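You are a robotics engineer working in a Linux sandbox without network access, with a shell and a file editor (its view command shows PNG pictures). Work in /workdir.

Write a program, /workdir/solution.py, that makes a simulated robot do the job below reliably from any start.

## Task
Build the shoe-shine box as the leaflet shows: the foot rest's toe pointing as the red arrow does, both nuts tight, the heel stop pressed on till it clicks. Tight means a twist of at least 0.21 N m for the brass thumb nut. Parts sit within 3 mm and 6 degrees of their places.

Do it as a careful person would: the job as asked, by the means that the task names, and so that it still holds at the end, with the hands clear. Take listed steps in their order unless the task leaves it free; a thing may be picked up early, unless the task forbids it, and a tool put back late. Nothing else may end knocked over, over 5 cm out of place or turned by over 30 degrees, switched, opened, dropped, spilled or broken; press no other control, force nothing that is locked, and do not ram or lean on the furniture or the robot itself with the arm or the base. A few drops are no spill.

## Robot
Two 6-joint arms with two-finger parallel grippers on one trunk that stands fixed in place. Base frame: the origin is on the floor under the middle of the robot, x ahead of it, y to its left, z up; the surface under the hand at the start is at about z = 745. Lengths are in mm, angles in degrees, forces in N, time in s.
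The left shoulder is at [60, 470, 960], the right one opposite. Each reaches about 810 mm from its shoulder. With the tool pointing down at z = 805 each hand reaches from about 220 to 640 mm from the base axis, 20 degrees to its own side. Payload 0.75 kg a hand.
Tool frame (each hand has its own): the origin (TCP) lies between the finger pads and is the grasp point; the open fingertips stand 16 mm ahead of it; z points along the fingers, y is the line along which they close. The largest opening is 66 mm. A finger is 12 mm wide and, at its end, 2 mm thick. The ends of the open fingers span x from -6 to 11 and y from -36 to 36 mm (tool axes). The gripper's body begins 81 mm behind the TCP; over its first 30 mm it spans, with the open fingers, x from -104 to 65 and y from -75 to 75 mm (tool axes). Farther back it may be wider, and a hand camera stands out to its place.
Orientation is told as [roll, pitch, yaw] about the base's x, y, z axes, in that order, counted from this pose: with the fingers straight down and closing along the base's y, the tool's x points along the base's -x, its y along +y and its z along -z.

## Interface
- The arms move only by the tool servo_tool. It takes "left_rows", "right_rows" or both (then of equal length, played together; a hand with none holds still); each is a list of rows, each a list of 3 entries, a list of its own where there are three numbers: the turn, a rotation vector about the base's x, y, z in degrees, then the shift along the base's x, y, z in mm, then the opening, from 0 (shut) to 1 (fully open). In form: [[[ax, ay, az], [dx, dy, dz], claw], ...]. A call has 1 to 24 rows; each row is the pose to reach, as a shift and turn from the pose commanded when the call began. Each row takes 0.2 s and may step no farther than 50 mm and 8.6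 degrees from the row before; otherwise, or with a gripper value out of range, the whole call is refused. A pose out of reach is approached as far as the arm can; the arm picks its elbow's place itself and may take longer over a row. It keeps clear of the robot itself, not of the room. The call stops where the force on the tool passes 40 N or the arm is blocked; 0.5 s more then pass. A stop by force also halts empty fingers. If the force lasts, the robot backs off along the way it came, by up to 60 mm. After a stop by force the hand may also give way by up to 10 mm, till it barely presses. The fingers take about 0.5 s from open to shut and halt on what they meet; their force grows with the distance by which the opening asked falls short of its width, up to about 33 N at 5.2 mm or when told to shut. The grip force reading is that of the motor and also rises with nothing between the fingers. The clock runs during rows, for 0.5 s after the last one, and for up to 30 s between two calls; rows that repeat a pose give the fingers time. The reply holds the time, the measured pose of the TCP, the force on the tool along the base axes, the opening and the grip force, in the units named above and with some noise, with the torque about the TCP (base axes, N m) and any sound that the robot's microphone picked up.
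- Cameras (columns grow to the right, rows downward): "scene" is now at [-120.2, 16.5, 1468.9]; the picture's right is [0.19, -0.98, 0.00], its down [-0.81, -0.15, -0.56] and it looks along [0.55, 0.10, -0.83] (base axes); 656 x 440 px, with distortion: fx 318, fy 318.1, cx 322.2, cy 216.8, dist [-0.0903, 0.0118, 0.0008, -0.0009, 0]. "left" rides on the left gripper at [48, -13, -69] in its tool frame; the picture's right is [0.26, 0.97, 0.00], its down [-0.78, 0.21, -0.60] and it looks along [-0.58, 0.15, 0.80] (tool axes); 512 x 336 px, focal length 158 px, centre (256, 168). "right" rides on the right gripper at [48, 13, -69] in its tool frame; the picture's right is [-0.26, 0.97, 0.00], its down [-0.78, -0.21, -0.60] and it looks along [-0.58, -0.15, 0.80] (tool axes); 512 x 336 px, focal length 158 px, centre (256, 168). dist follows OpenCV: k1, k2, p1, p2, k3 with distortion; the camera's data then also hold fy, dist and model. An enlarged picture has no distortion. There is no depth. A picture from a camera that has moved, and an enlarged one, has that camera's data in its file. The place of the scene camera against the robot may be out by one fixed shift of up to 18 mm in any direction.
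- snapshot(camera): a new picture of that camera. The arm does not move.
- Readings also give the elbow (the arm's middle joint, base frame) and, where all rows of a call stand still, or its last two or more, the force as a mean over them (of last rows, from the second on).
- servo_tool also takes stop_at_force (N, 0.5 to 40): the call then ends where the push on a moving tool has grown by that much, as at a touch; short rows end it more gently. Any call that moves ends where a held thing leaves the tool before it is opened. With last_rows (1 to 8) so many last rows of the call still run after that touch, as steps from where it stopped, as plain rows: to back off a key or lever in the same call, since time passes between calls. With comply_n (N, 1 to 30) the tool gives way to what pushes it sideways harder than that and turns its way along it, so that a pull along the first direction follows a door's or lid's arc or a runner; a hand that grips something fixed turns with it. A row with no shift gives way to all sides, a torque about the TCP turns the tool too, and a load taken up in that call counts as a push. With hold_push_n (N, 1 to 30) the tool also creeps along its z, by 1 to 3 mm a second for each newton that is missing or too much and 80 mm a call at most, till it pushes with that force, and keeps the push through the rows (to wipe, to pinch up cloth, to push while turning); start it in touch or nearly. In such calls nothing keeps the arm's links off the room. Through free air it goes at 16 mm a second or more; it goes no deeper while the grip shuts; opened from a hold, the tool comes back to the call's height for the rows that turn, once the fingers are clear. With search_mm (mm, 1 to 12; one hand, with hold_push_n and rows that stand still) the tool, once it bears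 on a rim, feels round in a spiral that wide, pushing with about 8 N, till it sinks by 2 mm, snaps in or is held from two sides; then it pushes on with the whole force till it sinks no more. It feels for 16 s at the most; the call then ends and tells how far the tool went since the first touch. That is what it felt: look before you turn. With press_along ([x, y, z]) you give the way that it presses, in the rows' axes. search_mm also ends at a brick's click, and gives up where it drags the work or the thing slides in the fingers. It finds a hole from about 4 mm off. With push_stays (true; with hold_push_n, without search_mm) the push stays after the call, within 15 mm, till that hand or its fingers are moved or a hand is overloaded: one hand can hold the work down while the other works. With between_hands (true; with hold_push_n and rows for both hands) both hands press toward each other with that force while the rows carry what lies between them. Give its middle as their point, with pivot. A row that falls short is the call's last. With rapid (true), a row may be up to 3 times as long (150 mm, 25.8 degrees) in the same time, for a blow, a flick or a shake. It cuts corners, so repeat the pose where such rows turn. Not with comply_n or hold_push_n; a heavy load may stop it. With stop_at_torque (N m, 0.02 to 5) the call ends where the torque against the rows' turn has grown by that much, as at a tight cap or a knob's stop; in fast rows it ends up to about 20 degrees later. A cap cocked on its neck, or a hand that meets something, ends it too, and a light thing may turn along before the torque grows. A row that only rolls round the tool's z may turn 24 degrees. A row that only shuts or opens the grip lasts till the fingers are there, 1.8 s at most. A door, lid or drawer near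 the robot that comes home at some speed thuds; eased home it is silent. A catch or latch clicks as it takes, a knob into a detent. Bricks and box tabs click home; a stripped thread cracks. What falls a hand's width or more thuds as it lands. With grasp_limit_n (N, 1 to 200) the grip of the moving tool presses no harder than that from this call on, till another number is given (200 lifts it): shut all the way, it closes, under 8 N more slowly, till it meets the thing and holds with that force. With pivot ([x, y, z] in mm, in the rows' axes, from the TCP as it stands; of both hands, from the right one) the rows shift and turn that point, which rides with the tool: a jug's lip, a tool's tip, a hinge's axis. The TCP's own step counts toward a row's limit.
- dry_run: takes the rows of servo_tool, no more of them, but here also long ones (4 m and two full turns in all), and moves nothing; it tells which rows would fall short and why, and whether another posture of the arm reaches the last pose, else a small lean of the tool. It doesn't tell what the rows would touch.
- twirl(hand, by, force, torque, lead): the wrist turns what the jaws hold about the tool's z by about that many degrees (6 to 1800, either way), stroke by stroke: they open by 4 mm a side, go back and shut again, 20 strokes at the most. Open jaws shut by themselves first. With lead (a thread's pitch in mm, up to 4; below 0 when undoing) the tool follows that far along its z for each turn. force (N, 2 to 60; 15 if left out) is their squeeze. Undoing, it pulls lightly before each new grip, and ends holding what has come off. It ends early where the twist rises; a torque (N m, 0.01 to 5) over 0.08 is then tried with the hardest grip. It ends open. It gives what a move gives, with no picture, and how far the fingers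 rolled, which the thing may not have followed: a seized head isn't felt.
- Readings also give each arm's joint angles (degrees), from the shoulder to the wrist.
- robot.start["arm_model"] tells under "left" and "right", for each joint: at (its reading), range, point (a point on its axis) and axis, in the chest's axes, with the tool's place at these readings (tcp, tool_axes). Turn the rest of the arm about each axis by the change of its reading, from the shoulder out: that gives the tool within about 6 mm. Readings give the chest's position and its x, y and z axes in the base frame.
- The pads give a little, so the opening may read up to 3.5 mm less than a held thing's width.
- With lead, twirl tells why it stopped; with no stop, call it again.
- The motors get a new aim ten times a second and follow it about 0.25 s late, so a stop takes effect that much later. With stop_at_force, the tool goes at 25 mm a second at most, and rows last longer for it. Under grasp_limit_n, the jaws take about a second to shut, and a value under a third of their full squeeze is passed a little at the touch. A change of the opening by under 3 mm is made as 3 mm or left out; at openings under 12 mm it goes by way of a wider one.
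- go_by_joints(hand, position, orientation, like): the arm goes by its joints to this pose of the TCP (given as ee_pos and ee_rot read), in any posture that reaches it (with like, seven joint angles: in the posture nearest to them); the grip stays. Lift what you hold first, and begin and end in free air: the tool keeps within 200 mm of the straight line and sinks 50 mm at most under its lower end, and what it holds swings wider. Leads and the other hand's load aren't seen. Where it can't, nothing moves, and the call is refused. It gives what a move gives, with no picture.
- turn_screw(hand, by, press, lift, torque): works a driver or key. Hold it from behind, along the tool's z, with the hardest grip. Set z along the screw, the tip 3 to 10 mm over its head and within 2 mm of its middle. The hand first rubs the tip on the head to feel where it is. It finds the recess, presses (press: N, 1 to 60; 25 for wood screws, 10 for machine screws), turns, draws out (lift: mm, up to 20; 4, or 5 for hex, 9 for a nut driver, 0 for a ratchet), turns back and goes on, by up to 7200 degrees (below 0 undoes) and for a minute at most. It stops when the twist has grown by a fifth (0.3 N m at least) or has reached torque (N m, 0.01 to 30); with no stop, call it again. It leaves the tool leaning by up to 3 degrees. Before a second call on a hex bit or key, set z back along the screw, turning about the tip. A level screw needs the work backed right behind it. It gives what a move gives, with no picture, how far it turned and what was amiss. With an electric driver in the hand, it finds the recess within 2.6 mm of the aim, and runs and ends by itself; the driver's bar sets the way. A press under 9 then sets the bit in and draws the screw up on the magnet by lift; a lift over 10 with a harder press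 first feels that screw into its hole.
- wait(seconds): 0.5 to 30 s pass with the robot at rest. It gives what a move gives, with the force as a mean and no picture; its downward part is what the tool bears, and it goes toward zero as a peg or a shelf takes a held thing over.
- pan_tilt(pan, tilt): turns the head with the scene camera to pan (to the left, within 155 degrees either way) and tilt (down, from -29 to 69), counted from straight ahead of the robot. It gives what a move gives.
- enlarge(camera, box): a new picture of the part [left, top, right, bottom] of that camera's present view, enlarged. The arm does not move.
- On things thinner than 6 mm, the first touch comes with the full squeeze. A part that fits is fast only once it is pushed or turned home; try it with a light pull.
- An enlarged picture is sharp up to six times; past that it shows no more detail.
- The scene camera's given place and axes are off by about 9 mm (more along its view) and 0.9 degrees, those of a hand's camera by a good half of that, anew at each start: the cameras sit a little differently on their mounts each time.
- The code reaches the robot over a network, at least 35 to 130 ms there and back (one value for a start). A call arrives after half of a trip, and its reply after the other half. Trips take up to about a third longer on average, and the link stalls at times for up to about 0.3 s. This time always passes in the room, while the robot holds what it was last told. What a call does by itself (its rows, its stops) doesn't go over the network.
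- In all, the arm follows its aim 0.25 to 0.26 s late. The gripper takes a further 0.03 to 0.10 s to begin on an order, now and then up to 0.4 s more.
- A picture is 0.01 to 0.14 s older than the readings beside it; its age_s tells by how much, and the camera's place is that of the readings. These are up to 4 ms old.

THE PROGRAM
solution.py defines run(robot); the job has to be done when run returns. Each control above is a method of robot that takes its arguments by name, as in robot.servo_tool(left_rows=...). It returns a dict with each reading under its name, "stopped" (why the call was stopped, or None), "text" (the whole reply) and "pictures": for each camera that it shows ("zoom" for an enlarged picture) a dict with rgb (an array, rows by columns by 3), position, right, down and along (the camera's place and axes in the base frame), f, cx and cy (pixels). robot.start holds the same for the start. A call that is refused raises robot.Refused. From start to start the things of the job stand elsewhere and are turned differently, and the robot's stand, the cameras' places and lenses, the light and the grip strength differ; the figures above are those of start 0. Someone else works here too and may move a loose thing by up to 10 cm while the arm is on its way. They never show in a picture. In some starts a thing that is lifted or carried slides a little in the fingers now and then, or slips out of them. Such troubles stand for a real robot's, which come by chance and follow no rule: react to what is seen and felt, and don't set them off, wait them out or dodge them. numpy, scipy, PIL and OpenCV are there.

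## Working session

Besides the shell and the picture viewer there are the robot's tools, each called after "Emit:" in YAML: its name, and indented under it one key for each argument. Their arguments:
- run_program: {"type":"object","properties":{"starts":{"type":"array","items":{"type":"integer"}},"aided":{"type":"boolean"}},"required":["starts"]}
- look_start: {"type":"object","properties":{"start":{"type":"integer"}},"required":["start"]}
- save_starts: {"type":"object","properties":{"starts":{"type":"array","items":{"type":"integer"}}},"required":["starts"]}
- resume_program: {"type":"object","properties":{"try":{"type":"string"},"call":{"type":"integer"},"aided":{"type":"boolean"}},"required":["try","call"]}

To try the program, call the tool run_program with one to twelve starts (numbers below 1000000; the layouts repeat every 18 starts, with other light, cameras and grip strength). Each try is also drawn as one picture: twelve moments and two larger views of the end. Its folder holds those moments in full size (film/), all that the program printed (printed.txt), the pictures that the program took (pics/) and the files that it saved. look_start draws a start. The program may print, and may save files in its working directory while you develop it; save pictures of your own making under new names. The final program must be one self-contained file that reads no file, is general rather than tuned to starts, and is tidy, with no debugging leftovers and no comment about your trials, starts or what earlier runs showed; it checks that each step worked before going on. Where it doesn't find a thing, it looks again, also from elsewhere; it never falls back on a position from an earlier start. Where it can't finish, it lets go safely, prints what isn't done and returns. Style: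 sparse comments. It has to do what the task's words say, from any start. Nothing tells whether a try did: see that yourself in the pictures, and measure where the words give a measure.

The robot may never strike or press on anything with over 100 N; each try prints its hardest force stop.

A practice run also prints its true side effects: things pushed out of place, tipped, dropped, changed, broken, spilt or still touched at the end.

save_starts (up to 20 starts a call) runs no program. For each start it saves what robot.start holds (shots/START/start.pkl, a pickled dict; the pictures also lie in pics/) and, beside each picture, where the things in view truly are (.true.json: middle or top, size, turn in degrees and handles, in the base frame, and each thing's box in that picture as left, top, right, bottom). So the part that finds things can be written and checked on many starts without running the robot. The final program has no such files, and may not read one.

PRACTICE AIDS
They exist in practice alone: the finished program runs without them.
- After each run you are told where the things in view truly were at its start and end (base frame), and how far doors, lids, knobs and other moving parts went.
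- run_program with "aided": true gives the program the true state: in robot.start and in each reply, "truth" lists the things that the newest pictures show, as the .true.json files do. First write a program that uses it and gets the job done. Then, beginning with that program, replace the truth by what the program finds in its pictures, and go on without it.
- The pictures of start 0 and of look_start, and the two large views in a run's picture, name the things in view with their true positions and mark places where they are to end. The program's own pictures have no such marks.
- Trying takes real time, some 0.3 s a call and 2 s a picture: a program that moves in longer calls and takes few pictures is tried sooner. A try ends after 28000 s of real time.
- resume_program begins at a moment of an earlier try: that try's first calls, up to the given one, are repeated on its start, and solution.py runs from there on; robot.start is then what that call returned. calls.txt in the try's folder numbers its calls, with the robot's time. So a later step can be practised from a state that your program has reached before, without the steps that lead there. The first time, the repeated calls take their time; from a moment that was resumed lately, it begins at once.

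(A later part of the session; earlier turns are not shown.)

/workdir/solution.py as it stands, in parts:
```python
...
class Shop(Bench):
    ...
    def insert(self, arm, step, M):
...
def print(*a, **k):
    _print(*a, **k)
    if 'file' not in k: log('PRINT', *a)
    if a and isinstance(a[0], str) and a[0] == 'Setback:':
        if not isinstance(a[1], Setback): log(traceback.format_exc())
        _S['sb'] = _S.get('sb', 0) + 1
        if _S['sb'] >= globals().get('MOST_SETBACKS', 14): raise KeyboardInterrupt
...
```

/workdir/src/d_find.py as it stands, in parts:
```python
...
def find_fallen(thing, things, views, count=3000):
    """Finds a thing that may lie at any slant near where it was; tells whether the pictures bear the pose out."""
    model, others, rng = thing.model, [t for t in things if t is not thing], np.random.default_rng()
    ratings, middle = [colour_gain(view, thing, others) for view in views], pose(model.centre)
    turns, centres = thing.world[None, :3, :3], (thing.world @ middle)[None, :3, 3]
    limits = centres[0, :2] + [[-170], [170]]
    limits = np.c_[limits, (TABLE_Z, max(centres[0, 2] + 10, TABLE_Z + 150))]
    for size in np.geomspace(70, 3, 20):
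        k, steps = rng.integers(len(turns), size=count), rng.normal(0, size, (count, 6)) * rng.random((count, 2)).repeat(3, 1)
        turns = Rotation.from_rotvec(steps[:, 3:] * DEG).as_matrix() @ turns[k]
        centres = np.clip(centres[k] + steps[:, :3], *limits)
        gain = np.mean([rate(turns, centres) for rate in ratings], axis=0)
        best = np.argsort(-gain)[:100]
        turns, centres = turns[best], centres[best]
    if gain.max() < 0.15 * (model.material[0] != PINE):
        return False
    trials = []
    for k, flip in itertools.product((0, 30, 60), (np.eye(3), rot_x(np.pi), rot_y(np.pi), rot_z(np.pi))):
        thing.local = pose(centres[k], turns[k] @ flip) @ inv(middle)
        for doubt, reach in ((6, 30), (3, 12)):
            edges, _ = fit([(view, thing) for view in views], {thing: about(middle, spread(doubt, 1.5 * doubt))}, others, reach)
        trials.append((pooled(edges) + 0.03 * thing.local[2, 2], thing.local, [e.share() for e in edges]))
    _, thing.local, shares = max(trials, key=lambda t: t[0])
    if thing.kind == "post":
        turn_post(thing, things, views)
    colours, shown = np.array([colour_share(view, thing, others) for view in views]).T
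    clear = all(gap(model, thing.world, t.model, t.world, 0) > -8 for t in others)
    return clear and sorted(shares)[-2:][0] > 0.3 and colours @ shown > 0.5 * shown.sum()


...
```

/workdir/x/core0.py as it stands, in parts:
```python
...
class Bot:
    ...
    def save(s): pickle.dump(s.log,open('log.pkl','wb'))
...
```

```bash
cd /workdir; cat src/g_sight.py src/i_job.py
```

```text
# ---------------------------------------------------------------- knowing where things are

OFFSET_SPREAD = np.array([0.9, 0.5, 0.7, 2.3, 1.6, 2.2]) * DEG
TOOL_SPREAD = spread(1.5, 0.4)


def around(point, radius, height=0.0):
    return np.asarray(point) + np.array([(a * radius, b * radius, z) for a, b in CORNERS for z in (0, height)])


def outline(thing, margin=0.0):
    return apply(thing.world, box(*zip(thing.model.low - margin, thing.model.high + margin), 0)[0])


def shift_between(A, B, model):
    return norm(apply(A, model.body) - apply(B, model.body), axis=1).max()


class Bench(Rig):
    """The robot with its knowledge of the table."""

    def __init__(self, robot):
        super().__init__(robot)
        self.floor, self.leaflet, self.rack = (Frame(EYE, kind=k) for k in ("floor", "leaflet", "rack"))
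        self.things, self.lost, self.shunned, self.table, self.looks = [], [], [], None, Counter()
        self.ready = self.surveyed = False

    def present(self):
        return [t for t in self.things if not set(t.chain()) & set(self.lost)]

    def lose(self, thing):
        """The next survey looks for the thing, and elsewhere than where it was thought to be."""
        thing.attach(None)
        self.lost.append(thing)
        self.shunned.append(thing.world)

    def obstacles(self, arm):
        return [t for t in self.present() if t is not arm.held] + self.other(arm).solids()

    def travel(self, arm, M, alone=True):
        """Goes to a pose by a free way; when working alone, the other arm makes room if it has to."""
        goal, other = arm.ik(M, True), self.other(arm)
        if goal is None:
            raise Setback("the %s arm doesn't reach" % arm.name)
        path = arm.route(goal, self.obstacles(arm))
        if alone and (path is None or apart((arm, other), (goal, other.q)) < 45):
            self.park(other)
            path = arm.route(goal, self.obstacles(arm))
        self.follow(arm, path)
        if arm.adrift:
            self.reset(arm)
        arm.bias = EYE
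        arm.read(self.reply)

    def park(self, arm):
        M = pose((200, 700 * arm.side, 1060), rot_z(59 * DEG * arm.side) @ DOWN)
        if norm(arm.tool.world[:3, 3] - M[:3, 3]) > 60:
            self.travel(arm, M, False)

    def sweep_both(self, x, y, z, yaw):
        goals = [arm.ik(pose((x, y * arm.side, z), rot_z(yaw * DEG * arm.side) @ DOWN)) for arm in self.arms]
        n = max(len(arm.sweep(arm.q, q)) for arm, q in zip(self.arms, goals))
        starts = [arm.reading for arm in self.arms]
        self.send({arm: arm.aims([*np.linspace(arm.q, q, n + 1)[1:], q]) for arm, q in zip(self.arms, goals)})
        for arm, start in zip(self.arms, starts):
            arm.learn(start)

    @staticmethod
    def overlook(arm, point, distance, pitch, swing=0, roll=0, off=17):
        """A tool pose whose camera sees the point from this far, `pitch` degrees off the plumb."""
        R = rot_z(heading(arm, point) + swing * DEG) @ rot_y(-pitch * DEG) @ DOWN @ rot_z(roll * DEG) @ rot_y(off * DEG)
        return pose(point - R @ (arm.mount[:3, 3] + distance * rot_y(-off * DEG)[:, 2]), R)

    def viewpoints(self, arm, point, distance, lowest):
        """Free poses above `lowest` that show the point, the steepest first."""
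        obstacles = self.obstacles(arm)
        for pitch, farther in itertools.product(range(10, 75, 10), (1, 1.25)):
            M = self.overlook(arm, point, distance * farther, pitch)
            q = arm.ik(M)
            if q is not None and M[2, 3] > lowest and q[2] > 22 * DEG and arm.clearance(q, 66, obstacles) > 25:
                yield M

    def calibrate_mounts(self):
        """Places each hand camera against its own fingers."""
        self.sweep_both(280, 520, 1020, -20)
        cameras, pairs = {arm: Frame(arm.mount, arm.tool) for arm in self.arms}, {arm: [] for arm in self.arms}
        for opening in (26, 46, 66):
            for arm in self.arms:
                arm.opening = opening
            self.send({arm: [arm.aim] * 3 for arm in self.arms})
            for arm in self.arms:
                picture = self.enlarge(arm.name, np.array([[96, 90], [416, 300]]), HAND_SIZE)
                pairs[arm].append((View(picture, cameras[arm]), Frame(EYE, arm.tool, fingers(arm.width, FINGER))))
        for arm, camera in cameras.items():
            fit(pairs[arm], {camera: spread(3.5, 0.6)}, reach=50, rounds=(14,))
            fit(pairs[arm], {camera: spread(2, 0.3)}, reach=14)
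            arm.mount = camera.local

    def table_view(self):
        boxes = [box(x, y, (TABLE_Z, 830), 0)[0] for x in ((230, 540), (500, 860)) for y in ((-600, -170), (-200, 250), (220, 680))]
        return self.scene_view(mosaic([self.scene_picture(b) for b in boxes]))

    def first_survey(self):
        self.sweep_both(200, 700, 1060, 59)
        self.robot.pan_tilt(pan=(0, 8, -8)[self.looks[self.head] % 3], tilt=48)
        self.looks[self.head] += 1
        self.lens = self.robot.snapshot(camera="scene")["pictures"]["scene"]
        axes = Rotation.from_matrix(np.c_[self.lens["right"], self.lens["down"], self.lens["along"]]).as_matrix()
        self.head.local = pose(self.lens["position"], axes)
        view, floor, leaflet, rack = self.table_view(), self.floor, self.leaflet, self.rack
        view.cloth = self.cloth = cloth_tone(view)
        floor.local = next(Survey(view).poses(floor, [], 1), EYE)
        if floor.local is EYE:
            raise Setback("the floor of the box is not in sight")
        fit([(view, floor)], {self.head: spread((9, 9, 14), 0.7), floor: loose(floor, 6, 4)}, [], 25, (8, 5, 4))
        floor.local = by_arrow(floor, [view])
        survey = Survey(view)
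        leaflet.local = survey.leaflet()
        fit([(view, leaflet)], {leaflet: loose(leaflet, 12, 1.5)}, [], 30, (6,))
        self.things = [floor, leaflet, rack] + [Frame(flat(x, 0, 6, np.pi / 2), rack, kind=kind) for x, kind in RACK_SLOTS]
        self.lost = locate([rack], self.things, survey)
        known = self.present()
        fit([(view, t) for t in known], {self.head: spread(3, 0.3), **{t: loose(t, 2, 1) for t in known if not t.parent}}, known)
        parts = [Frame(EYE, kind=kind) for kind, count in KIT.items() for _ in range(count)]
        self.things += parts
        self.table = survey.table
        self.lost = locate(self.lost + parts, self.things, Survey(view, self.table))

    def floor_sightings(self, arm):
        """Views of the floor from unlike postures, each with the joint readings."""
        centre, sightings = apply(self.floor.world, (0, 0, 21)), []
        for swing, roll, pitch in ((0, 0, 35), (-25, 60, 50), (25, 130, 25), (0, 0, 60), (25, -60, 45), (-25, -130, 30)):
            for more, distance in itertools.product((0, 8, -8, 16, 24), (340, 300, 400)):
                M = self.overlook(arm, centre, distance, pitch + more, swing, roll)
                q = arm.ik(M)
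                if q is not None and arm.strain(q) < 2.5 and M[2, 3] > 950 and arm.clearance(q, 66, self.obstacles(arm), None, 60) > 55:
                    self.follow(arm, arm.sweep(arm.q, q))
                    sightings.append((arm, arm.reading, self.still_view(arm, around(centre, 180))))
                    break
        self.follow(arm, arm.sweep(arm.q, arm.ik(pose((200, 700 * arm.side, 1060), rot_z(59 * DEG * arm.side) @ DOWN))))
        arm.cloth = np.median([cloth_tone(view) for _, _, view in sightings], axis=0)
        return sightings

    def calibrate_joints(self):
        """Finds the joint offsets with which both arms see the floor in one place, and moves the survey there."""
        floor, things = self.floor, self.present()
        sightings = [s for arm in self.arms for s in self.floor_sightings(arm)]
        for doubt, reach in ((1, 45), (0.3, 16), (0.1, None)):
            seen = []
            for arm, reading, view in sightings:
                tool, J = view.frame.parent, arm.jacobian(reading) * OFFSET_SPREAD
                tool.local, view.cloth = arm.fk(reading + arm.offsets), arm.cloth
                cov = doubt ** 2 * (J @ J.T + np.diag(spread(6, 0.5) ** 2)) + np.diag(TOOL_SPREAD ** 2)
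                if fit([(view, floor)], {tool: cov}, things, reach, (8, 5))[0][0].share() > 0.4:
                    seen.append((arm, reading, tool.local))
            if min(sum(s[0] is arm for s in seen) for arm in self.arms) < 2:
                raise Setback("the hand cameras don't find the floor of the box")

            def misses(x):
                offsets = {arm: x[6 * k:6 * k + 6] * OFFSET_SPREAD for k, arm in enumerate(self.arms)}
                G = floor.world @ flat(10 * x[12], 10 * x[13], 0, x[14] * DEG) @ inv(floor.world)
                r = [untwist(inv(arm.fk(reading + offsets[arm])) @ G @ M) / spread(0.9, 0.25) for arm, reading, M in seen]
                return np.concatenate([x] + [v / (1 + v @ v / 25) ** 0.25 for v in r]), offsets, G

            _, offsets, G = misses(least_squares(lambda x: misses(x)[0], np.zeros(15)).x)
            for frame in [self.head] + [t for t in self.things if not t.parent]:
                frame.local = G @ frame.local
            self.table = (self.table @ G[:2, :2].T + G[:2, 3]).astype(np.float32)
            for arm in self.arms:
                arm.offsets = offsets[arm]
                arm.read(self.reply)
        floor.local = by_arrow(floor, [view for _, _, view in sightings])

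    def prepare(self):
        for arm in self.arms:
            self.reset(arm)
        self.calibrate_mounts()
        self.first_survey()
        self.calibrate_joints()
        before = self.floor.world
        self.resurvey()
        if shift_between(before, self.floor.world, self.floor.model) > 8:
            raise Setback("the floor of the box moved while the arms were calibrated on it")
        self.ready = True

    def resurvey(self):
        """Checks the things on the table against a new view from above, and looks for those that are gone."""
        for arm in self.arms:
            self.park(arm)
        view = self.table_view()
        for thing in [t for t in self.present() if t.parent is None and t is not self.leaflet]:
            before = thing.local
            if colour_share(view, thing, self.present())[1] > 0.35:
                if judge(thing, self.present(), [view], 8) < (0.55 if thing.kind in LONG else 0.4):
                    self.lost.append(thing)
                if shift_between(before, thing.local, thing.model) < 5:
                    thing.local = before
        for thing in [t for t in self.lost if t.kind in WALLS or t.world[2, 3] > TABLE_Z + 40]:
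            self.trace_fall(thing)
        if self.lost:
            self.lost = locate(self.lost, self.things, Survey(view, self.table), self.shunned)
        self.shunned, self.surveyed = [], True
        self.search()

    def trace_fall(self, thing):
        """Looks from three sides for a part that may have come to rest on the box or the rack."""
        before, things = thing.local, self.present()
        point = np.r_[apply(thing.world, thing.model.centre)[:2], TABLE_Z + 50]
        zone = around(point - 50 * UP, 70 + thing.model.radius, 140)
        views = [self.scene_view(self.scene_picture(zone), Frame(self.head.world))]
        for arm in self.arms:
            M = None if arm.held else next(self.viewpoints(arm, point, 340, 980), None)
            if M is not None:
                self.travel(arm, M)
                views.append(self.still_view(arm, zone))
                self.park(arm)
        for view in views:
            fit([(view, t) for t in things if t.chain()[-1] in (self.floor, self.rack)], {view.frame: spread(2, 0.4)}, things, 16, (5,))
        if find_fallen(thing, things, views) and (thing.kind in WALLS or apply(thing.world, thing.model.body)[:, 2].mean() > TABLE_Z + 24):
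            thing.attach(self.floor)
            self.lost.remove(thing)
            self.looks[thing] = 0
        else:
            thing.local = before

    def search(self):
        """Looks over the table with the hand cameras until nothing is lost."""
        points = [np.array([x, y, TABLE_Z]) for x in (310, 520, 730) for y in range(-450, 700, 220)]
        while self.lost and points:
            last = (self.rack if self.lost[0].local is EYE else self.lost[0]).world[:3, 3]
            point = points.pop(np.argmin(norm(points - last, axis=1)))
            arm = self.arms[int(point[1] < 0)]
            M = None if arm.held else next(self.viewpoints(arm, point, 320, 930), None)
            if M is not None:
                self.travel(arm, M)
                self.lost = locate(self.lost, self.things, Survey(self.hand_view(arm, around(point, 160, 80)), self.table))

    def sight(self, arm, views, subjects, free, reach=None):
        """Fits the free frames and the arm's tool to the views; returns how well each subject fits, with what it carries."""
        things = self.present()
        subjects = [t for t in things if set(subjects) & set(t.chain())]
        arm.tool.local = arm.fk(arm.q)
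        free = {arm.tool: TOOL_SPREAD, **free, **{v.frame.chain()[-1]: spread(1, 0.15) for v in views if v.frame.parent is not arm.tool}}
        edges, _ = fit([(v, t) for v in views for t in subjects], free, things, reach)
        arm.bias = inv(arm.fk(arm.q)) @ arm.tool.local
        return {t: pooled([e for e in edges if t in e.thing.chain()]) for t in subjects}

    def sight_box(self, arm, views, free, doubt=(2, 0.7), reach=16, least=0.24):
        floor = self.floor
        shares = self.sight(arm, views, [floor, *free], {**free, floor: loose(floor, *doubt, 0.05, 0.02)}, reach)
        if shares[floor] < least:
            raise Setback("the box is not where it was")
        return shares

    def inspect(self, arm, thing):
        """Refits a resting thing from the hand camera; tells whether it is still about where it was."""
        base, before, kept = thing.parent or thing, thing.world, {t: t.local for t in thing.chain()}
        view = self.hand_view(arm, outline(thing, 14))
        reach = int(min(10 * view.f / norm(view.frame.world[:3, 3] - apply(before, thing.model.centre)), 50))
        refit(base, self.present(), view, reach, rolls(base))
        free = {base: loose(base, 3, 3, *leeway(base))}
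        if thing is not base:
            free[thing] = spread((6, 0.4, 0.1), (2.5, 0.1, 0.4)) if base is self.rack else spread(1.5, 2)
        share = self.sight(arm, [view], [base], free, 24 if base is self.rack else 10)[thing]
        colour = colour_share(view, thing, self.present())[0]
        strict = 0.62 if thing is base and thing.kind in LONG else 0.45
        least = 0.2 * (colour < 0.8) if thing.kind in WALLS else max(strict * 0.88 ** self.looks[thing], 0.35)
        self.looks[thing] += 1
        if share > least and colour > 0.45:
            return shift_between(before, thing.world, thing.model) < 9 and (norm(arm.bias[:3, 3]) < 5 or self.looks[thing] > 2)
        for frame, local in kept.items():
            frame.local = local
        arm.bias = EYE
        arm.read(self.reply)
        if thing is base:
            view = self.hand_view(arm, around(before[:3, 3], 130 + thing.model.radius, 60))
            if not locate([thing], self.present(), Survey(view, self.table)):
                return False
        if thing is base or self.looks[thing] > 2:
            self.lose(thing)
        raise Setback("the %s is not where it was" % thing.kind)


# ---------------------------------------------------------------- the job

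SITES = {side: flat(302, 110 * side, TABLE_Z, np.pi / 2) for side in SIGNS}


class Job(Shop):

    def __init__(self, robot):
        super().__init__(robot)
        self.site, self.site_pose, self.setbacks = None, EYE, 0

    def undone(self):
        return [step.kind for group in self.steps for step in group if not step.done]

    def open_steps(self, kind=None):
        """What is left of the leaflet's first unfinished step, or of the step for this kind."""
        groups = ([step for step in group if not step.done and kind in (None, step.kind)] for group in self.steps)
        return next((group for group in groups if group), [])

    def staging(self, thing, moves, keep_off=()):
        steps = self.open_steps(thing.kind)
        site = SITES[steps[0].side] @ HALF_TURNS[int(yaw_of(self.floor.world) < 0)]
        floor = self.floor.world if self.site == steps[0].side else site
        keep_off = list(keep_off) + [M for side, M in SITES.items() if side < (self.site or 2)]
        return staged_move(self.arms, moves, thing, floor, steps, self.present(), self.table, keep_off)

    def shift(self, thing, move):
        """Makes a planned move: to a place in the box or to a spot on the table."""
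        if move.arm.held or self.approach(move.arm, thing, move.grasp):
            if not move.arm.held:
                self.pick(move.arm, thing, move.grasp)
            if isinstance(move.target, tuple):
                self.insert(move.arm, *move.target)
            else:
                self.put(move.arm, move.target)

    def clear_away(self, things, keep_off):
        """Takes the first of the things that can be moved off these poses of the floor; tells whether there is one."""
        for thing in things:
            move = self.staging(thing, picks(self.arms, thing, self.present()), keep_off)
            if move:
                self.shift(thing, move)
                return True
        return False

    def make_room(self, parts):
        """Clears away the nearest loose neighbour of parts that can't be taken."""
        room = [flat(*part.world[:2, 3], TABLE_Z, yaw) for part in parts for yaw in (0, np.pi / 2)]
        crowd = [t for t in self.present() if t.kind in KIT and t.parent is None
                 and any(gap(self.floor.model, M, t.model, t.world) < 0 for M in room)]
        return self.clear_away(sorted(crowd, key=lambda t: min(gap(t.model, t.world, p.model, p.world, 150) for p in parts)), room)

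    def rake_one(self, parts):
        """Pushes the first of the parts for which there is a stroke; tells whether there is one."""
        for thing in parts:
            stroke = rake_move(self.arms, thing, self.present())
            if stroke:
                self.rake(thing, stroke)
                return True
        return False

    def bring_floor(self, worker):
        """Carries the box to where the worker reaches it well, after clearing its way."""
        if stretch(worker, self.floor.world) > 550:
            legs, in_way = floor_move(self.arms, worker, self.floor, self.present()) or ([], [])
            if not legs and self.setbacks < 2:
                raise Setback("the box can't be brought within reach")
            if self.clear_away(in_way, [M for poses, _ in legs for M in poses[::2]]):
                return
            if not self.surveyed:
                return self.resurvey()
            for poses, holds in legs:
                self.carry(poses, holds)
            if in_way:
                self.resurvey()
        self.site, self.site_pose = worker.side, self.floor.world

    def place_one(self, steps):
        """Fits the handiest part, or first brings it to a better place."""
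        things, floor, fitted = self.present(), self.floor.world, [step.part for group in self.steps for step in group]
        parts = [t for t in things if t.kind == steps[0].kind and t not in fitted]
        if not parts:
            raise Setback("no %s is to be found" % steps[0].kind)
        parts = [t for t in parts if t.parent is self.floor] or parts
        if self.rake_one([t for t in parts if on_edge(t)]):
            return
        options = {t: picks(self.arms, t, things) for t in parts}
        direct = [(m, t) for t in parts for m in [direct_move(options[t], t, floor, steps, things)] if m]
        move, thing = min(direct, key=lambda o: o[0].cost, default=(None, None))
        if steps[0].kind not in WALLS and (move is None or move.cost > 1.5):
            for t in [thing] if move else sorted(parts, key=lambda t: options[t][0].cost if options[t] else np.inf):
                staged = self.staging(t, options[t])
                if staged and (move is None or staged.cost + 0.3 < move.cost):
                    return self.shift(t, staged)
        if move:
            return self.shift(thing, move)
        if self.setbacks and self.make_room(parts) or self.rake_one(parts):
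            return
        if self.setbacks % 2:
            self.lose(parts[0])
        raise Setback("no %s can be taken" % steps[0].kind)

    def as_held(self, arm):
        return [Move(0, arm, arm.grasp._replace(pose=inv(arm.held.local), cost=0), None)]

    def go_on_with(self, arm):
        """Plans anew for a part that is still in the hand."""
        thing, steps, move = arm.held, self.open_steps(), None
        if thing.kind == steps[0].kind and self.site == steps[0].side:
            move = direct_move(self.as_held(arm), thing, self.floor.world, steps, self.present() if thing.kind not in WALLS else [])
        arm.tries += 1
        if move and arm.tries < 3:
            self.shift(thing, move)
        else:
            self.set_aside(arm)

    def set_aside(self, arm):
        """Sets the held part on a free spot, or back where it was taken."""
        thing, (parent, local) = arm.held, arm.origin
        move = thing.kind not in WALLS and self.staging(thing, self.as_held(arm))
        if move:
            self.put(arm, move.target)
        elif parent is not self.floor:
            self.put(arm, Frame(local, parent).world)
            thing.parent, thing.local = parent, local
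        else:
            raise Setback("there is no place for the %s" % thing.kind)

    def advance(self):
        if not self.ready:
            return self.prepare()
        steps = self.open_steps()
        if shift_between(self.site_pose, self.floor.world, self.floor.model) > 25:
            self.site = None
        for arm in self.arms:
            if arm.held:
                return self.go_on_with(arm)
        if self.site != steps[0].side:
            return self.bring_floor(self.arms[steps[0].side < 0])
        for step in steps:
            if step.part:
                return self.tighten(step) if step.kind == "nut" else self.press_heel(step)
        self.place_one(steps)

    def build(self):
        trouble = False
        for _ in range(160):
            left = len(self.undone())
            if not left or self.setbacks > 8:
                break
            try:
                if trouble and self.ready:
                    self.recover()
                else:
                    self.advance()
                trouble = False
            except Exception as setback:
                print("Setback:", setback)
                self.setbacks, trouble = self.setbacks + 1, True
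            if len(self.undone()) < left:
                self.setbacks = 0

    def finish(self):
        for action, arm in itertools.product((self.set_aside, self.lower_and_open), self.arms):
            with suppress(Setback):
                if arm.held:
                    action(arm)
        for arm in self.arms:
            with suppress(Setback):
                self.park(arm)
        left = Counter(self.undone())
        print("Not done: " + ", ".join("%s (%d)" % item for item in left.items()) if left else "The box is built.")


def run(robot):
    job = Job(robot)
    job.build()
    job.finish()
```

```bash
cd /workdir; sed -i 's/pooled(edges) + 0.03 \* thing.local\[2, 2\]/pooled(edges) + 0.06 * thing.local[2, 2]/' src/d_find.py; cat src/*.py > solution.py; rm -rf x/src_039; cp -r src x/src_039; cd /tmp; python3 -c "
import sys; sys.path.insert(0,'/workdir'); import solution; print('ok')"; cd /workdir; grep -n -E "open\(|pickle|RESUME|truth|imwrite|\.save" solution.py; head -30 solution.py; wc solution.py
```

```text
ok
1928:    def lower_and_open(self, arm):
"""Builds the shoe-shine box. Lengths are in mm, angles in radians."""
import functools
import itertools
import re
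from collections import Counter, namedtuple
from contextlib import suppress

import cv2
import numpy as np
from numpy.linalg import inv, norm
from scipy.linalg import block_diag
from scipy.optimize import least_squares
from scipy.spatial import ConvexHull, cKDTree
from scipy.spatial.transform import Rotation

cv2.setNumThreads(1)
DEG = np.pi / 180
TABLE_Z = 745.0
UP = np.array([0.0, 0.0, 1.0])
DOWN = np.diag([-1.0, 1.0, -1.0])


# ---------------------------------------------------------------- geometry

def rot_x(a):
    c, s = np.cos(a), np.sin(a)
    return np.array([[1, 0, 0], [0, c, -s], [0, s, c]])


def rot_y(a):
  2455  16785 128052 solution.py
```

Emit:
run_program:
  starts: [3000,3001,3002,3003]

```text
start 3000: the program ran to its end; ended at 2174 s after 1186 calls; force stops 0; side effects: none; picture: runs/039_start3000/film.png
truly, at the start (base frame, mm): shine box floor middle [551.0, 32.0, 817.0], turned -88.0 degrees; grooved corner post middle [575.0, 199.0, 773.0], turned 3.0 degrees; grooved corner post middle [763.0, 374.0, 800.0], turned -102.0 degrees; grooved corner post middle [685.0, 184.0, 800.0], turned 140.0 degrees; grooved corner post middle [358.0, 197.0, 800.0], turned 155.0 degrees; notched side wall middle [469.0, 364.0, 778.0], turned -90.0 degrees; tall end wall middle [563.0, 364.0, 792.0], turned -90.0 degrees; notched side wall middle [516.0, 364.0, 778.0], turned -90.0 degrees; tall end wall middle [610.0, 364.0, 792.0], turned -90.0 degrees; eared divider middle [422.0, 364.0, 778.0], turned -90.0 degrees; cross rail middle [544.0, -345.0, 752.0], turned -96.0 degrees; turned pillar middle [443.0, -453.0, 767.0], turned 16.0 degrees; cross rail middle [577.0, -435.0, 752.0], turned -95.0 degrees; turned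 pillar middle [389.0, -399.0, 767.0], turned -6.0 degrees; long bridge bar middle [550.0, -161.0, 757.0], turned 2.0 degrees; sole-shaped foot rest middle [681.0, -259.0, 756.0], turned 3.0 degrees
truly, at the end (base frame, mm): shine box floor middle [291.0, -111.0, 817.0], turned -90.0 degrees; grooved corner post middle [356.0, -223.0, 807.0], turned -91.0 degrees; grooved corner post middle [224.0, -223.0, 807.0], turned 180.0 degrees; grooved corner post middle [357.0, 1.0, 807.0], turned 0.0 degrees; grooved corner post middle [225.0, 1.0, 807.0], turned 90.0 degrees; notched side wall middle [217.0, -110.0, 793.0], turned -90.0 degrees; tall end wall middle [291.0, 8.0, 807.0], turned 0.0 degrees; notched side wall middle [365.0, -111.0, 793.0], turned -90.0 degrees; tall end wall middle [291.0, -230.0, 807.0], turned 0.0 degrees; eared divider middle [289.0, -110.0, 793.0], turned 0.0 degrees; cross rail middle [291.0, 1.0, 858.0], turned -90.0 degrees; turned pillar middle [290.0, -66.0, 901.0], turned 75.0 degrees; cross rail middle [291.0, -223.0, 858.0], turned -90.0 degrees; turned pillar middle [290.0, -156.0, 901.0], turned 26.0 degrees; long bridge bar middle [290.0, -111.0, 877.0], turned 90.0 degrees; sole-shaped foot rest middle [290.0, -114.0, 924.0], turned -90.0 degrees
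The box is built.

start 3001: the program ran to its end; ended at 1856 s after 1049 calls; force stops 0; side effects: none; picture: runs/039_start3001/film.png
truly, at the start (base frame, mm): shine box floor middle [394.0, 126.0, 817.0], turned -179.0 degrees; grooved corner post middle [496.0, 457.0, 806.0], turned -101.0 degrees; grooved corner post middle [589.0, 147.0, 800.0], turned 149.0 degrees; grooved corner post middle [568.0, 586.0, 800.0], turned 120.0 degrees; grooved corner post middle [472.0, 266.0, 806.0], turned 93.0 degrees; notched side wall middle [388.0, 373.0, 778.0], turned -95.0 degrees; tall end wall middle [482.0, 364.0, 792.0], turned -95.0 degrees; notched side wall middle [435.0, 369.0, 778.0], turned -95.0 degrees; tall end wall middle [528.0, 360.0, 792.0], turned -95.0 degrees; eared divider middle [341.0, 377.0, 778.0], turned -95.0 degrees; cross rail middle [610.0, -240.0, 752.0], turned -92.0 degrees; turned pillar middle [465.0, -230.0, 767.0], turned -97.0 degrees; cross rail middle [749.0, -351.0, 752.0], turned 114.0 degrees; turned pillar middle [529.0, -304.0, 767.0], turned 88.0 degrees; long bridge bar middle [563.0, -78.0, 757.0], turned 0.0 degrees; sole-shaped foot rest middle [595.0, -162.0, 756.0], turned 0.0 degrees
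truly, at the end (base frame, mm): shine box floor middle [303.0, -110.0, 817.0], turned 90.0 degrees; grooved corner post middle [237.0, -222.0, 807.0], turned 180.0 degrees; grooved corner post middle [369.0, -222.0, 807.0], turned -90.0 degrees; grooved corner post middle [237.0, 2.0, 807.0], turned 90.0 degrees; notched side wall middle [229.0, -110.0, 793.0], turned -90.0 degrees; tall end wall middle [304.0, 9.0, 807.0], turned 0.0 degrees; notched side wall middle [377.0, -110.0, 793.0], turned -90.0 degrees; tall end wall middle [303.0, -230.0, 807.0], turned 180.0 degrees; eared divider middle [304.0, -110.0, 793.0], turned 0.0 degrees; cross rail middle [302.0, -222.0, 858.0], turned -90.0 degrees; turned pillar middle [302.0, -65.0, 901.0], turned -69.0 degrees; cross rail middle [303.0, 2.0, 858.0], turned 90.0 degrees; turned pillar middle [302.0, -155.0, 901.0], turned 120.0 degrees; long bridge bar middle [302.0, -110.0, 877.0], turned -90.0 degrees; sole-shaped foot rest middle [301.0, -108.0, 924.0], turned 90.0 degrees; brass thumb nut middle [303.0, 2.0, 887.0], turned 116.0 degrees
The box is built.

start 3002: the program ran to its end; ended at 1850 s after 1025 calls; force stops 0; side effects: none; picture: runs/039_start3002/film.png
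truly, at the start (base frame, mm): shine box floor middle [502.0, 54.0, 817.0], turned -90.0 degrees; grooved corner post middle [569.0, 465.0, 806.0], turned -9.0 degrees; grooved corner post middle [777.0, 249.0, 800.0], turned -51.0 degrees; grooved corner post middle [475.0, 224.0, 772.0], turned 90.0 degrees; grooved corner post middle [750.0, 306.0, 800.0], turned -117.0 degrees; notched side wall middle [400.0, 403.0, 778.0], turned -105.0 degrees; tall end wall middle [491.0, 379.0, 792.0], turned -105.0 degrees; notched side wall middle [445.0, 391.0, 778.0], turned -105.0 degrees; tall end wall middle [536.0, 367.0, 792.0], turned -105.0 degrees; eared divider middle [354.0, 415.0, 778.0], turned -105.0 degrees; cross rail middle [667.0, -400.0, 752.0], turned 92.0 degrees; turned pillar middle [392.0, -411.0, 767.0], turned -157.0 degrees; cross rail middle [630.0, -481.0, 752.0], turned -84.0 degrees; turned pillar middle [507.0, -436.0, 767.0], turned -12.0 degrees; long bridge bar middle [557.0, -168.0, 757.0], turned -6.0 degrees; sole-shaped foot rest middle [607.0, -253.0, 756.0], turned -2.0 degrees
truly, at the end (base frame, mm): shine box floor middle [293.0, -95.0, 817.0], turned -93.0 degrees; grooved corner post middle [365.0, 13.0, 807.0], turned -3.0 degrees; grooved corner post middle [221.0, -203.0, 807.0], turned 177.0 degrees; grooved corner post middle [233.0, 20.0, 807.0], turned 87.0 degrees; notched side wall middle [219.0, -91.0, 793.0], turned 87.0 degrees; tall end wall middle [300.0, 23.0, 807.0], turned 177.0 degrees; notched side wall middle [367.0, -99.0, 793.0], turned 87.0 degrees; tall end wall middle [287.0, -214.0, 807.0], turned -3.0 degrees; eared divider middle [293.0, -96.0, 794.0], turned 177.0 degrees; cross rail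 middle [299.0, 17.0, 858.0], turned 87.0 degrees; turned pillar middle [291.0, -140.0, 901.0], turned -96.0 degrees; cross rail middle [287.0, -207.0, 858.0], turned -93.0 degrees; turned pillar middle [296.0, -50.0, 901.0], turned 44.0 degrees; long bridge bar middle [294.0, -95.0, 877.0], turned 87.0 degrees; sole-shaped foot rest middle [293.0, -97.0, 924.0], turned -93.0 degrees; brass thumb nut middle [287.0, -207.0, 887.0], turned 20.0 degrees
The box is built.

start 3003: the program ran to its end; ended at 1823 s after 1076 calls; force stops 0; side effects: none; picture: runs/039_start3003/film.png
truly, at the start (base frame, mm): shine box floor middle [558.0, -9.0, 817.0], turned 169.0 degrees; grooved corner post middle [542.0, 530.0, 800.0], turned 76.0 degrees; grooved corner post middle [805.0, 368.0, 800.0], turned -125.0 degrees; grooved corner post middle [354.0, 166.0, 800.0], turned 36.0 degrees; grooved corner post middle [610.0, 530.0, 800.0], turned -170.0 degrees; notched side wall middle [471.0, 335.0, 778.0], turned -88.0 degrees; tall end wall middle [565.0, 339.0, 792.0], turned -88.0 degrees; notched side wall middle [518.0, 337.0, 778.0], turned -88.0 degrees; tall end wall middle [612.0, 341.0, 792.0], turned -88.0 degrees; eared divider middle [424.0, 333.0, 778.0], turned -88.0 degrees; cross rail middle [617.0, -345.0, 752.0], turned -88.0 degrees; turned pillar middle [483.0, -303.0, 767.0], turned -37.0 degrees; cross rail middle [573.0, -394.0, 752.0], turned 89.0 degrees; turned pillar middle [571.0, -483.0, 767.0], turned 104.0 degrees; long bridge bar middle [546.0, -175.0, 757.0], turned -3.0 degrees; sole-shaped foot rest middle [689.0, -256.0, 756.0], turned 3.0 degrees
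truly, at the end (base frame, mm): shine box floor middle [293.0, -111.0, 817.0], turned 89.0 degrees; grooved corner post middle [357.0, -224.0, 807.0], turned -91.0 degrees; grooved corner post middle [224.0, -222.0, 807.0], turned 179.0 degrees; grooved corner post middle [361.0, -1.0, 807.0], turned -1.0 degrees; grooved corner post middle [229.0, 2.0, 807.0], turned 89.0 degrees; notched side wall middle [219.0, -110.0, 793.0], turned -91.0 degrees; tall end wall middle [295.0, 8.0, 807.0], turned -1.0 degrees; notched side wall middle [367.0, -113.0, 793.0], turned -91.0 degrees; tall end wall middle [291.0, -230.0, 807.0], turned -1.0 degrees; eared divider middle [293.0, -112.0, 794.0], turned -1.0 degrees; cross rail middle [296.0, 1.0, 858.0], turned -91.0 degrees; turned pillar middle [292.0, -156.0, 901.0], turned -5.0 degrees; cross rail middle [290.0, -223.0, 858.0], turned 89.0 degrees; turned pillar middle [294.0, -66.0, 901.0], turned 163.0 degrees; long bridge bar middle [293.0, -111.0, 877.0], turned 89.0 degrees; sole-shaped foot rest middle [293.0, -108.0, 924.0], turned 90.0 degrees
The box is built.
```

View /workdir/runs/039_start3000/film.png

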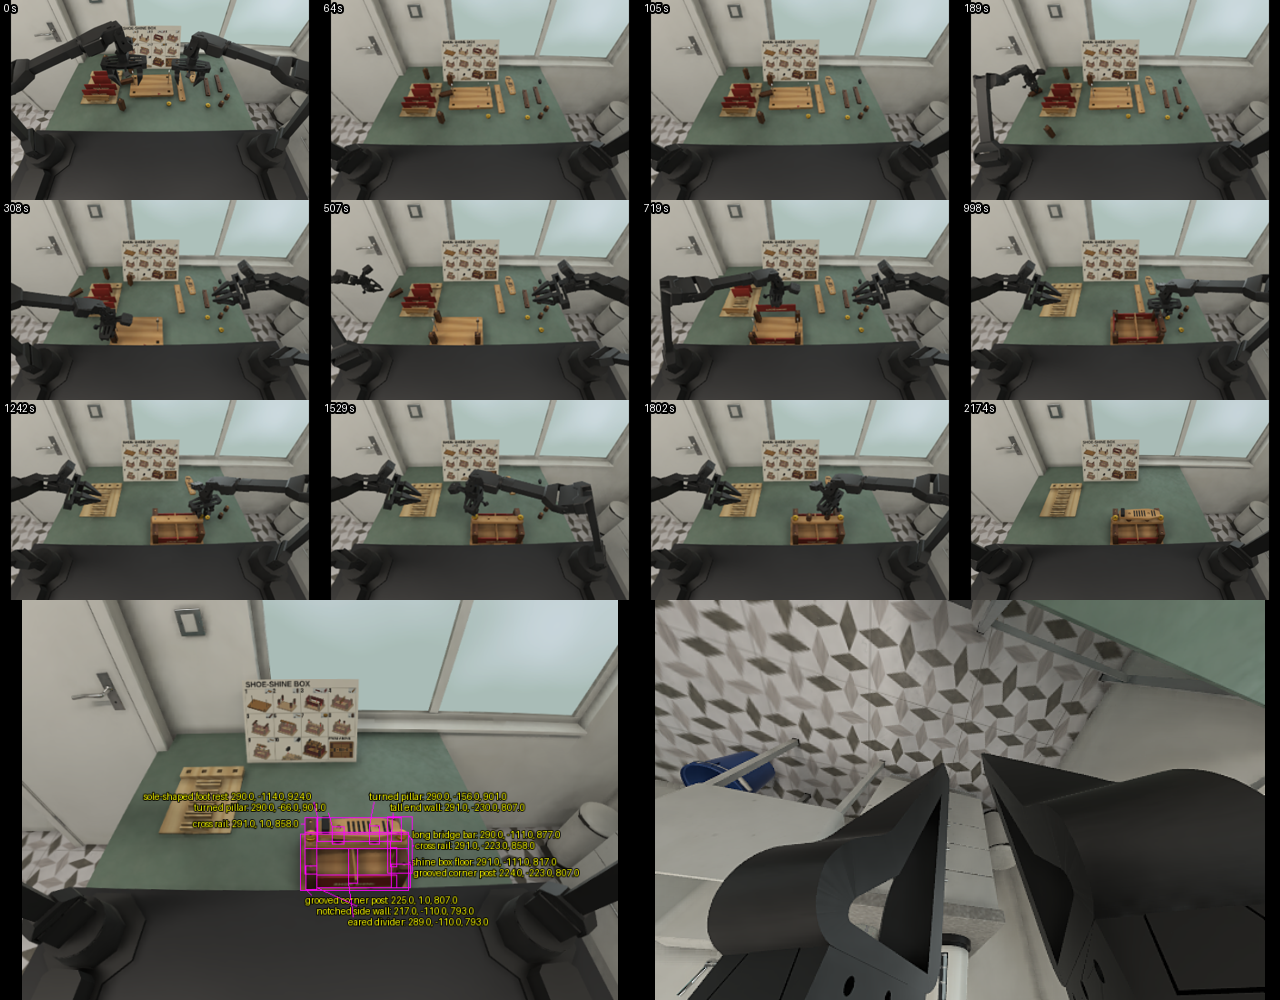

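```bash
cd /workdir; for d in runs/039_*; do echo $d; ls $d; ls $d/film; cat $d/printed.txt; done; tail -5 runs/039_start3000/calls.txt | cut -c1-300
```

```text
runs/039_start3000
calls.txt
film
film.png
pics
printed.txt
solution.py
00_0s.png
01_64s.png
02_105s.png
03_189s.png
04_308s.png
05_507s.png
06_719s.png
07_998s.png
08_1242s.png
09_1529s.png
10_1802s.png
11_2174s.png
The box is built.
runs/039_start3001
calls.txt
film
film.png
pics
printed.txt
solution.py
00_0s.png
01_53s.png
02_110s.png
03_163s.png
04_284s.png
05_406s.png
06_639s.png
07_888s.png
08_1096s.png
09_1280s.png
10_1589s.png
11_1856s.png
The box is built.
runs/039_start3002
calls.txt
film
film.png
pics
printed.txt
solution.py
00_0s.png
01_52s.png
02_119s.png
03_181s.png
04_269s.png
05_432s.png
06_610s.png
07_947s.png
08_1107s.png
09_1298s.png
10_1606s.png
11_1850s.png
The box is built.
runs/039_start3003
calls.txt
film
film.png
pics
printed.txt
solution.py
00_0s.png
01_62s.png
02_102s.png
03_178s.png
04_281s.png
05_441s.png
06_605s.png
07_844s.png
08_1047s.png
09_1294s.png
10_1512s.png
11_1823s.png
The box is built.
1182 2159.6 s servo_tool
1183 2161.2 s servo_tool
1184 2166.7 s servo_tool
1185 2169.3 s servo_tool
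1186 2174.4 s servo_tool
```

```bash
cd /workdir; for d in runs/039_*; do echo $d; ls $d/pics | grep png | tail -6 | tr '\n' ' '; echo; grep -E "twirl" $d/calls.txt | tr '\n' ';'; echo; done; head -c 600 runs/039_start3000/calls.txt; cat > /tmp/endview.py <<'E'
import sys,glob
from PIL import Image
ds=sorted(glob.glob('/workdir/runs/%s_*'%sys.argv[1]))
W,H=440,300
out=Image.new('RGB',(W*4,H*len(ds)))
for r,d in enumerate(ds):
    fs=sorted(glob.glob(d+'/pics/*.png'),key=lambda f:int(f.split('/')[-1].split('_')[0]))[-3:]
    for c,f in enumerate(fs):
        im=Image.open(f).convert('RGB'); im.thumbnail((W,H)); out.paste(im,(c*W,r*H))
    im=Image.open(sorted(glob.glob(d+'/film/*.png'))[-1]).convert('RGB')
    w,h=im.size
    out.paste(im.crop((int(w*.38),int(h*.45),int(w*.72),int(h*.8))).resize((W,H),Image.LANCZOS),(3*W,r*H))
out.save('/workdir/v/end_%s.png'%sys.argv[1])
E
python3 /tmp/endview.py 039
```

```text
runs/039_start3000
978_zoom.png 979_zoom.png 980_zoom.png 994_zoom.png 995_zoom.png 996_zoom.png 

runs/039_start3001
987_zoom.png 988_zoom.png 993_zoom.png 994_zoom.png 995_zoom.png 997_zoom.png 

runs/039_start3002
981_zoom.png 985_zoom.png 986_zoom.png 987_zoom.png 990_zoom.png 999_zoom.png 

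runs/039_start3003
991_zoom.png 992_zoom.png 993_zoom.png 996_zoom.png 997_zoom.png 998_zoom.png 

1 0.8 s go_by_joints
2 1.6 s go_by_joints
3 5.5 s servo_tool
4 6.9 s servo_tool
5 7.0 s enlarge
6 7.1 s enlarge
7 8.6 s servo_tool
8 8.7 s enlarge
9 8.8 s enlarge
10 10.2 s servo_tool
11 10.3 s enlarge
12 10.4 s enlarge
13 14.3 s servo_tool
14 15.5 s pan_tilt
15 15.6 s snapshot
16 15.7 s enlarge
17 15.8 s enlarge
18 15.9 s enlarge
19 16.0 s enlarge
20 16.2 s enlarge
21 16.3 s enlarge
22 38.6 s servo_tool
23 39.9 s servo_tool
24 39.9 s enlarge
25 44.0 s servo_tool
26 44.1 s enlarge
27 47.1 s servo_tool
28 47.2 s enlarge
29 52.2 s servo_tool
30 52.3 s enlarge
31 56.0 s servo_tool
32 56.1 s enlar
```

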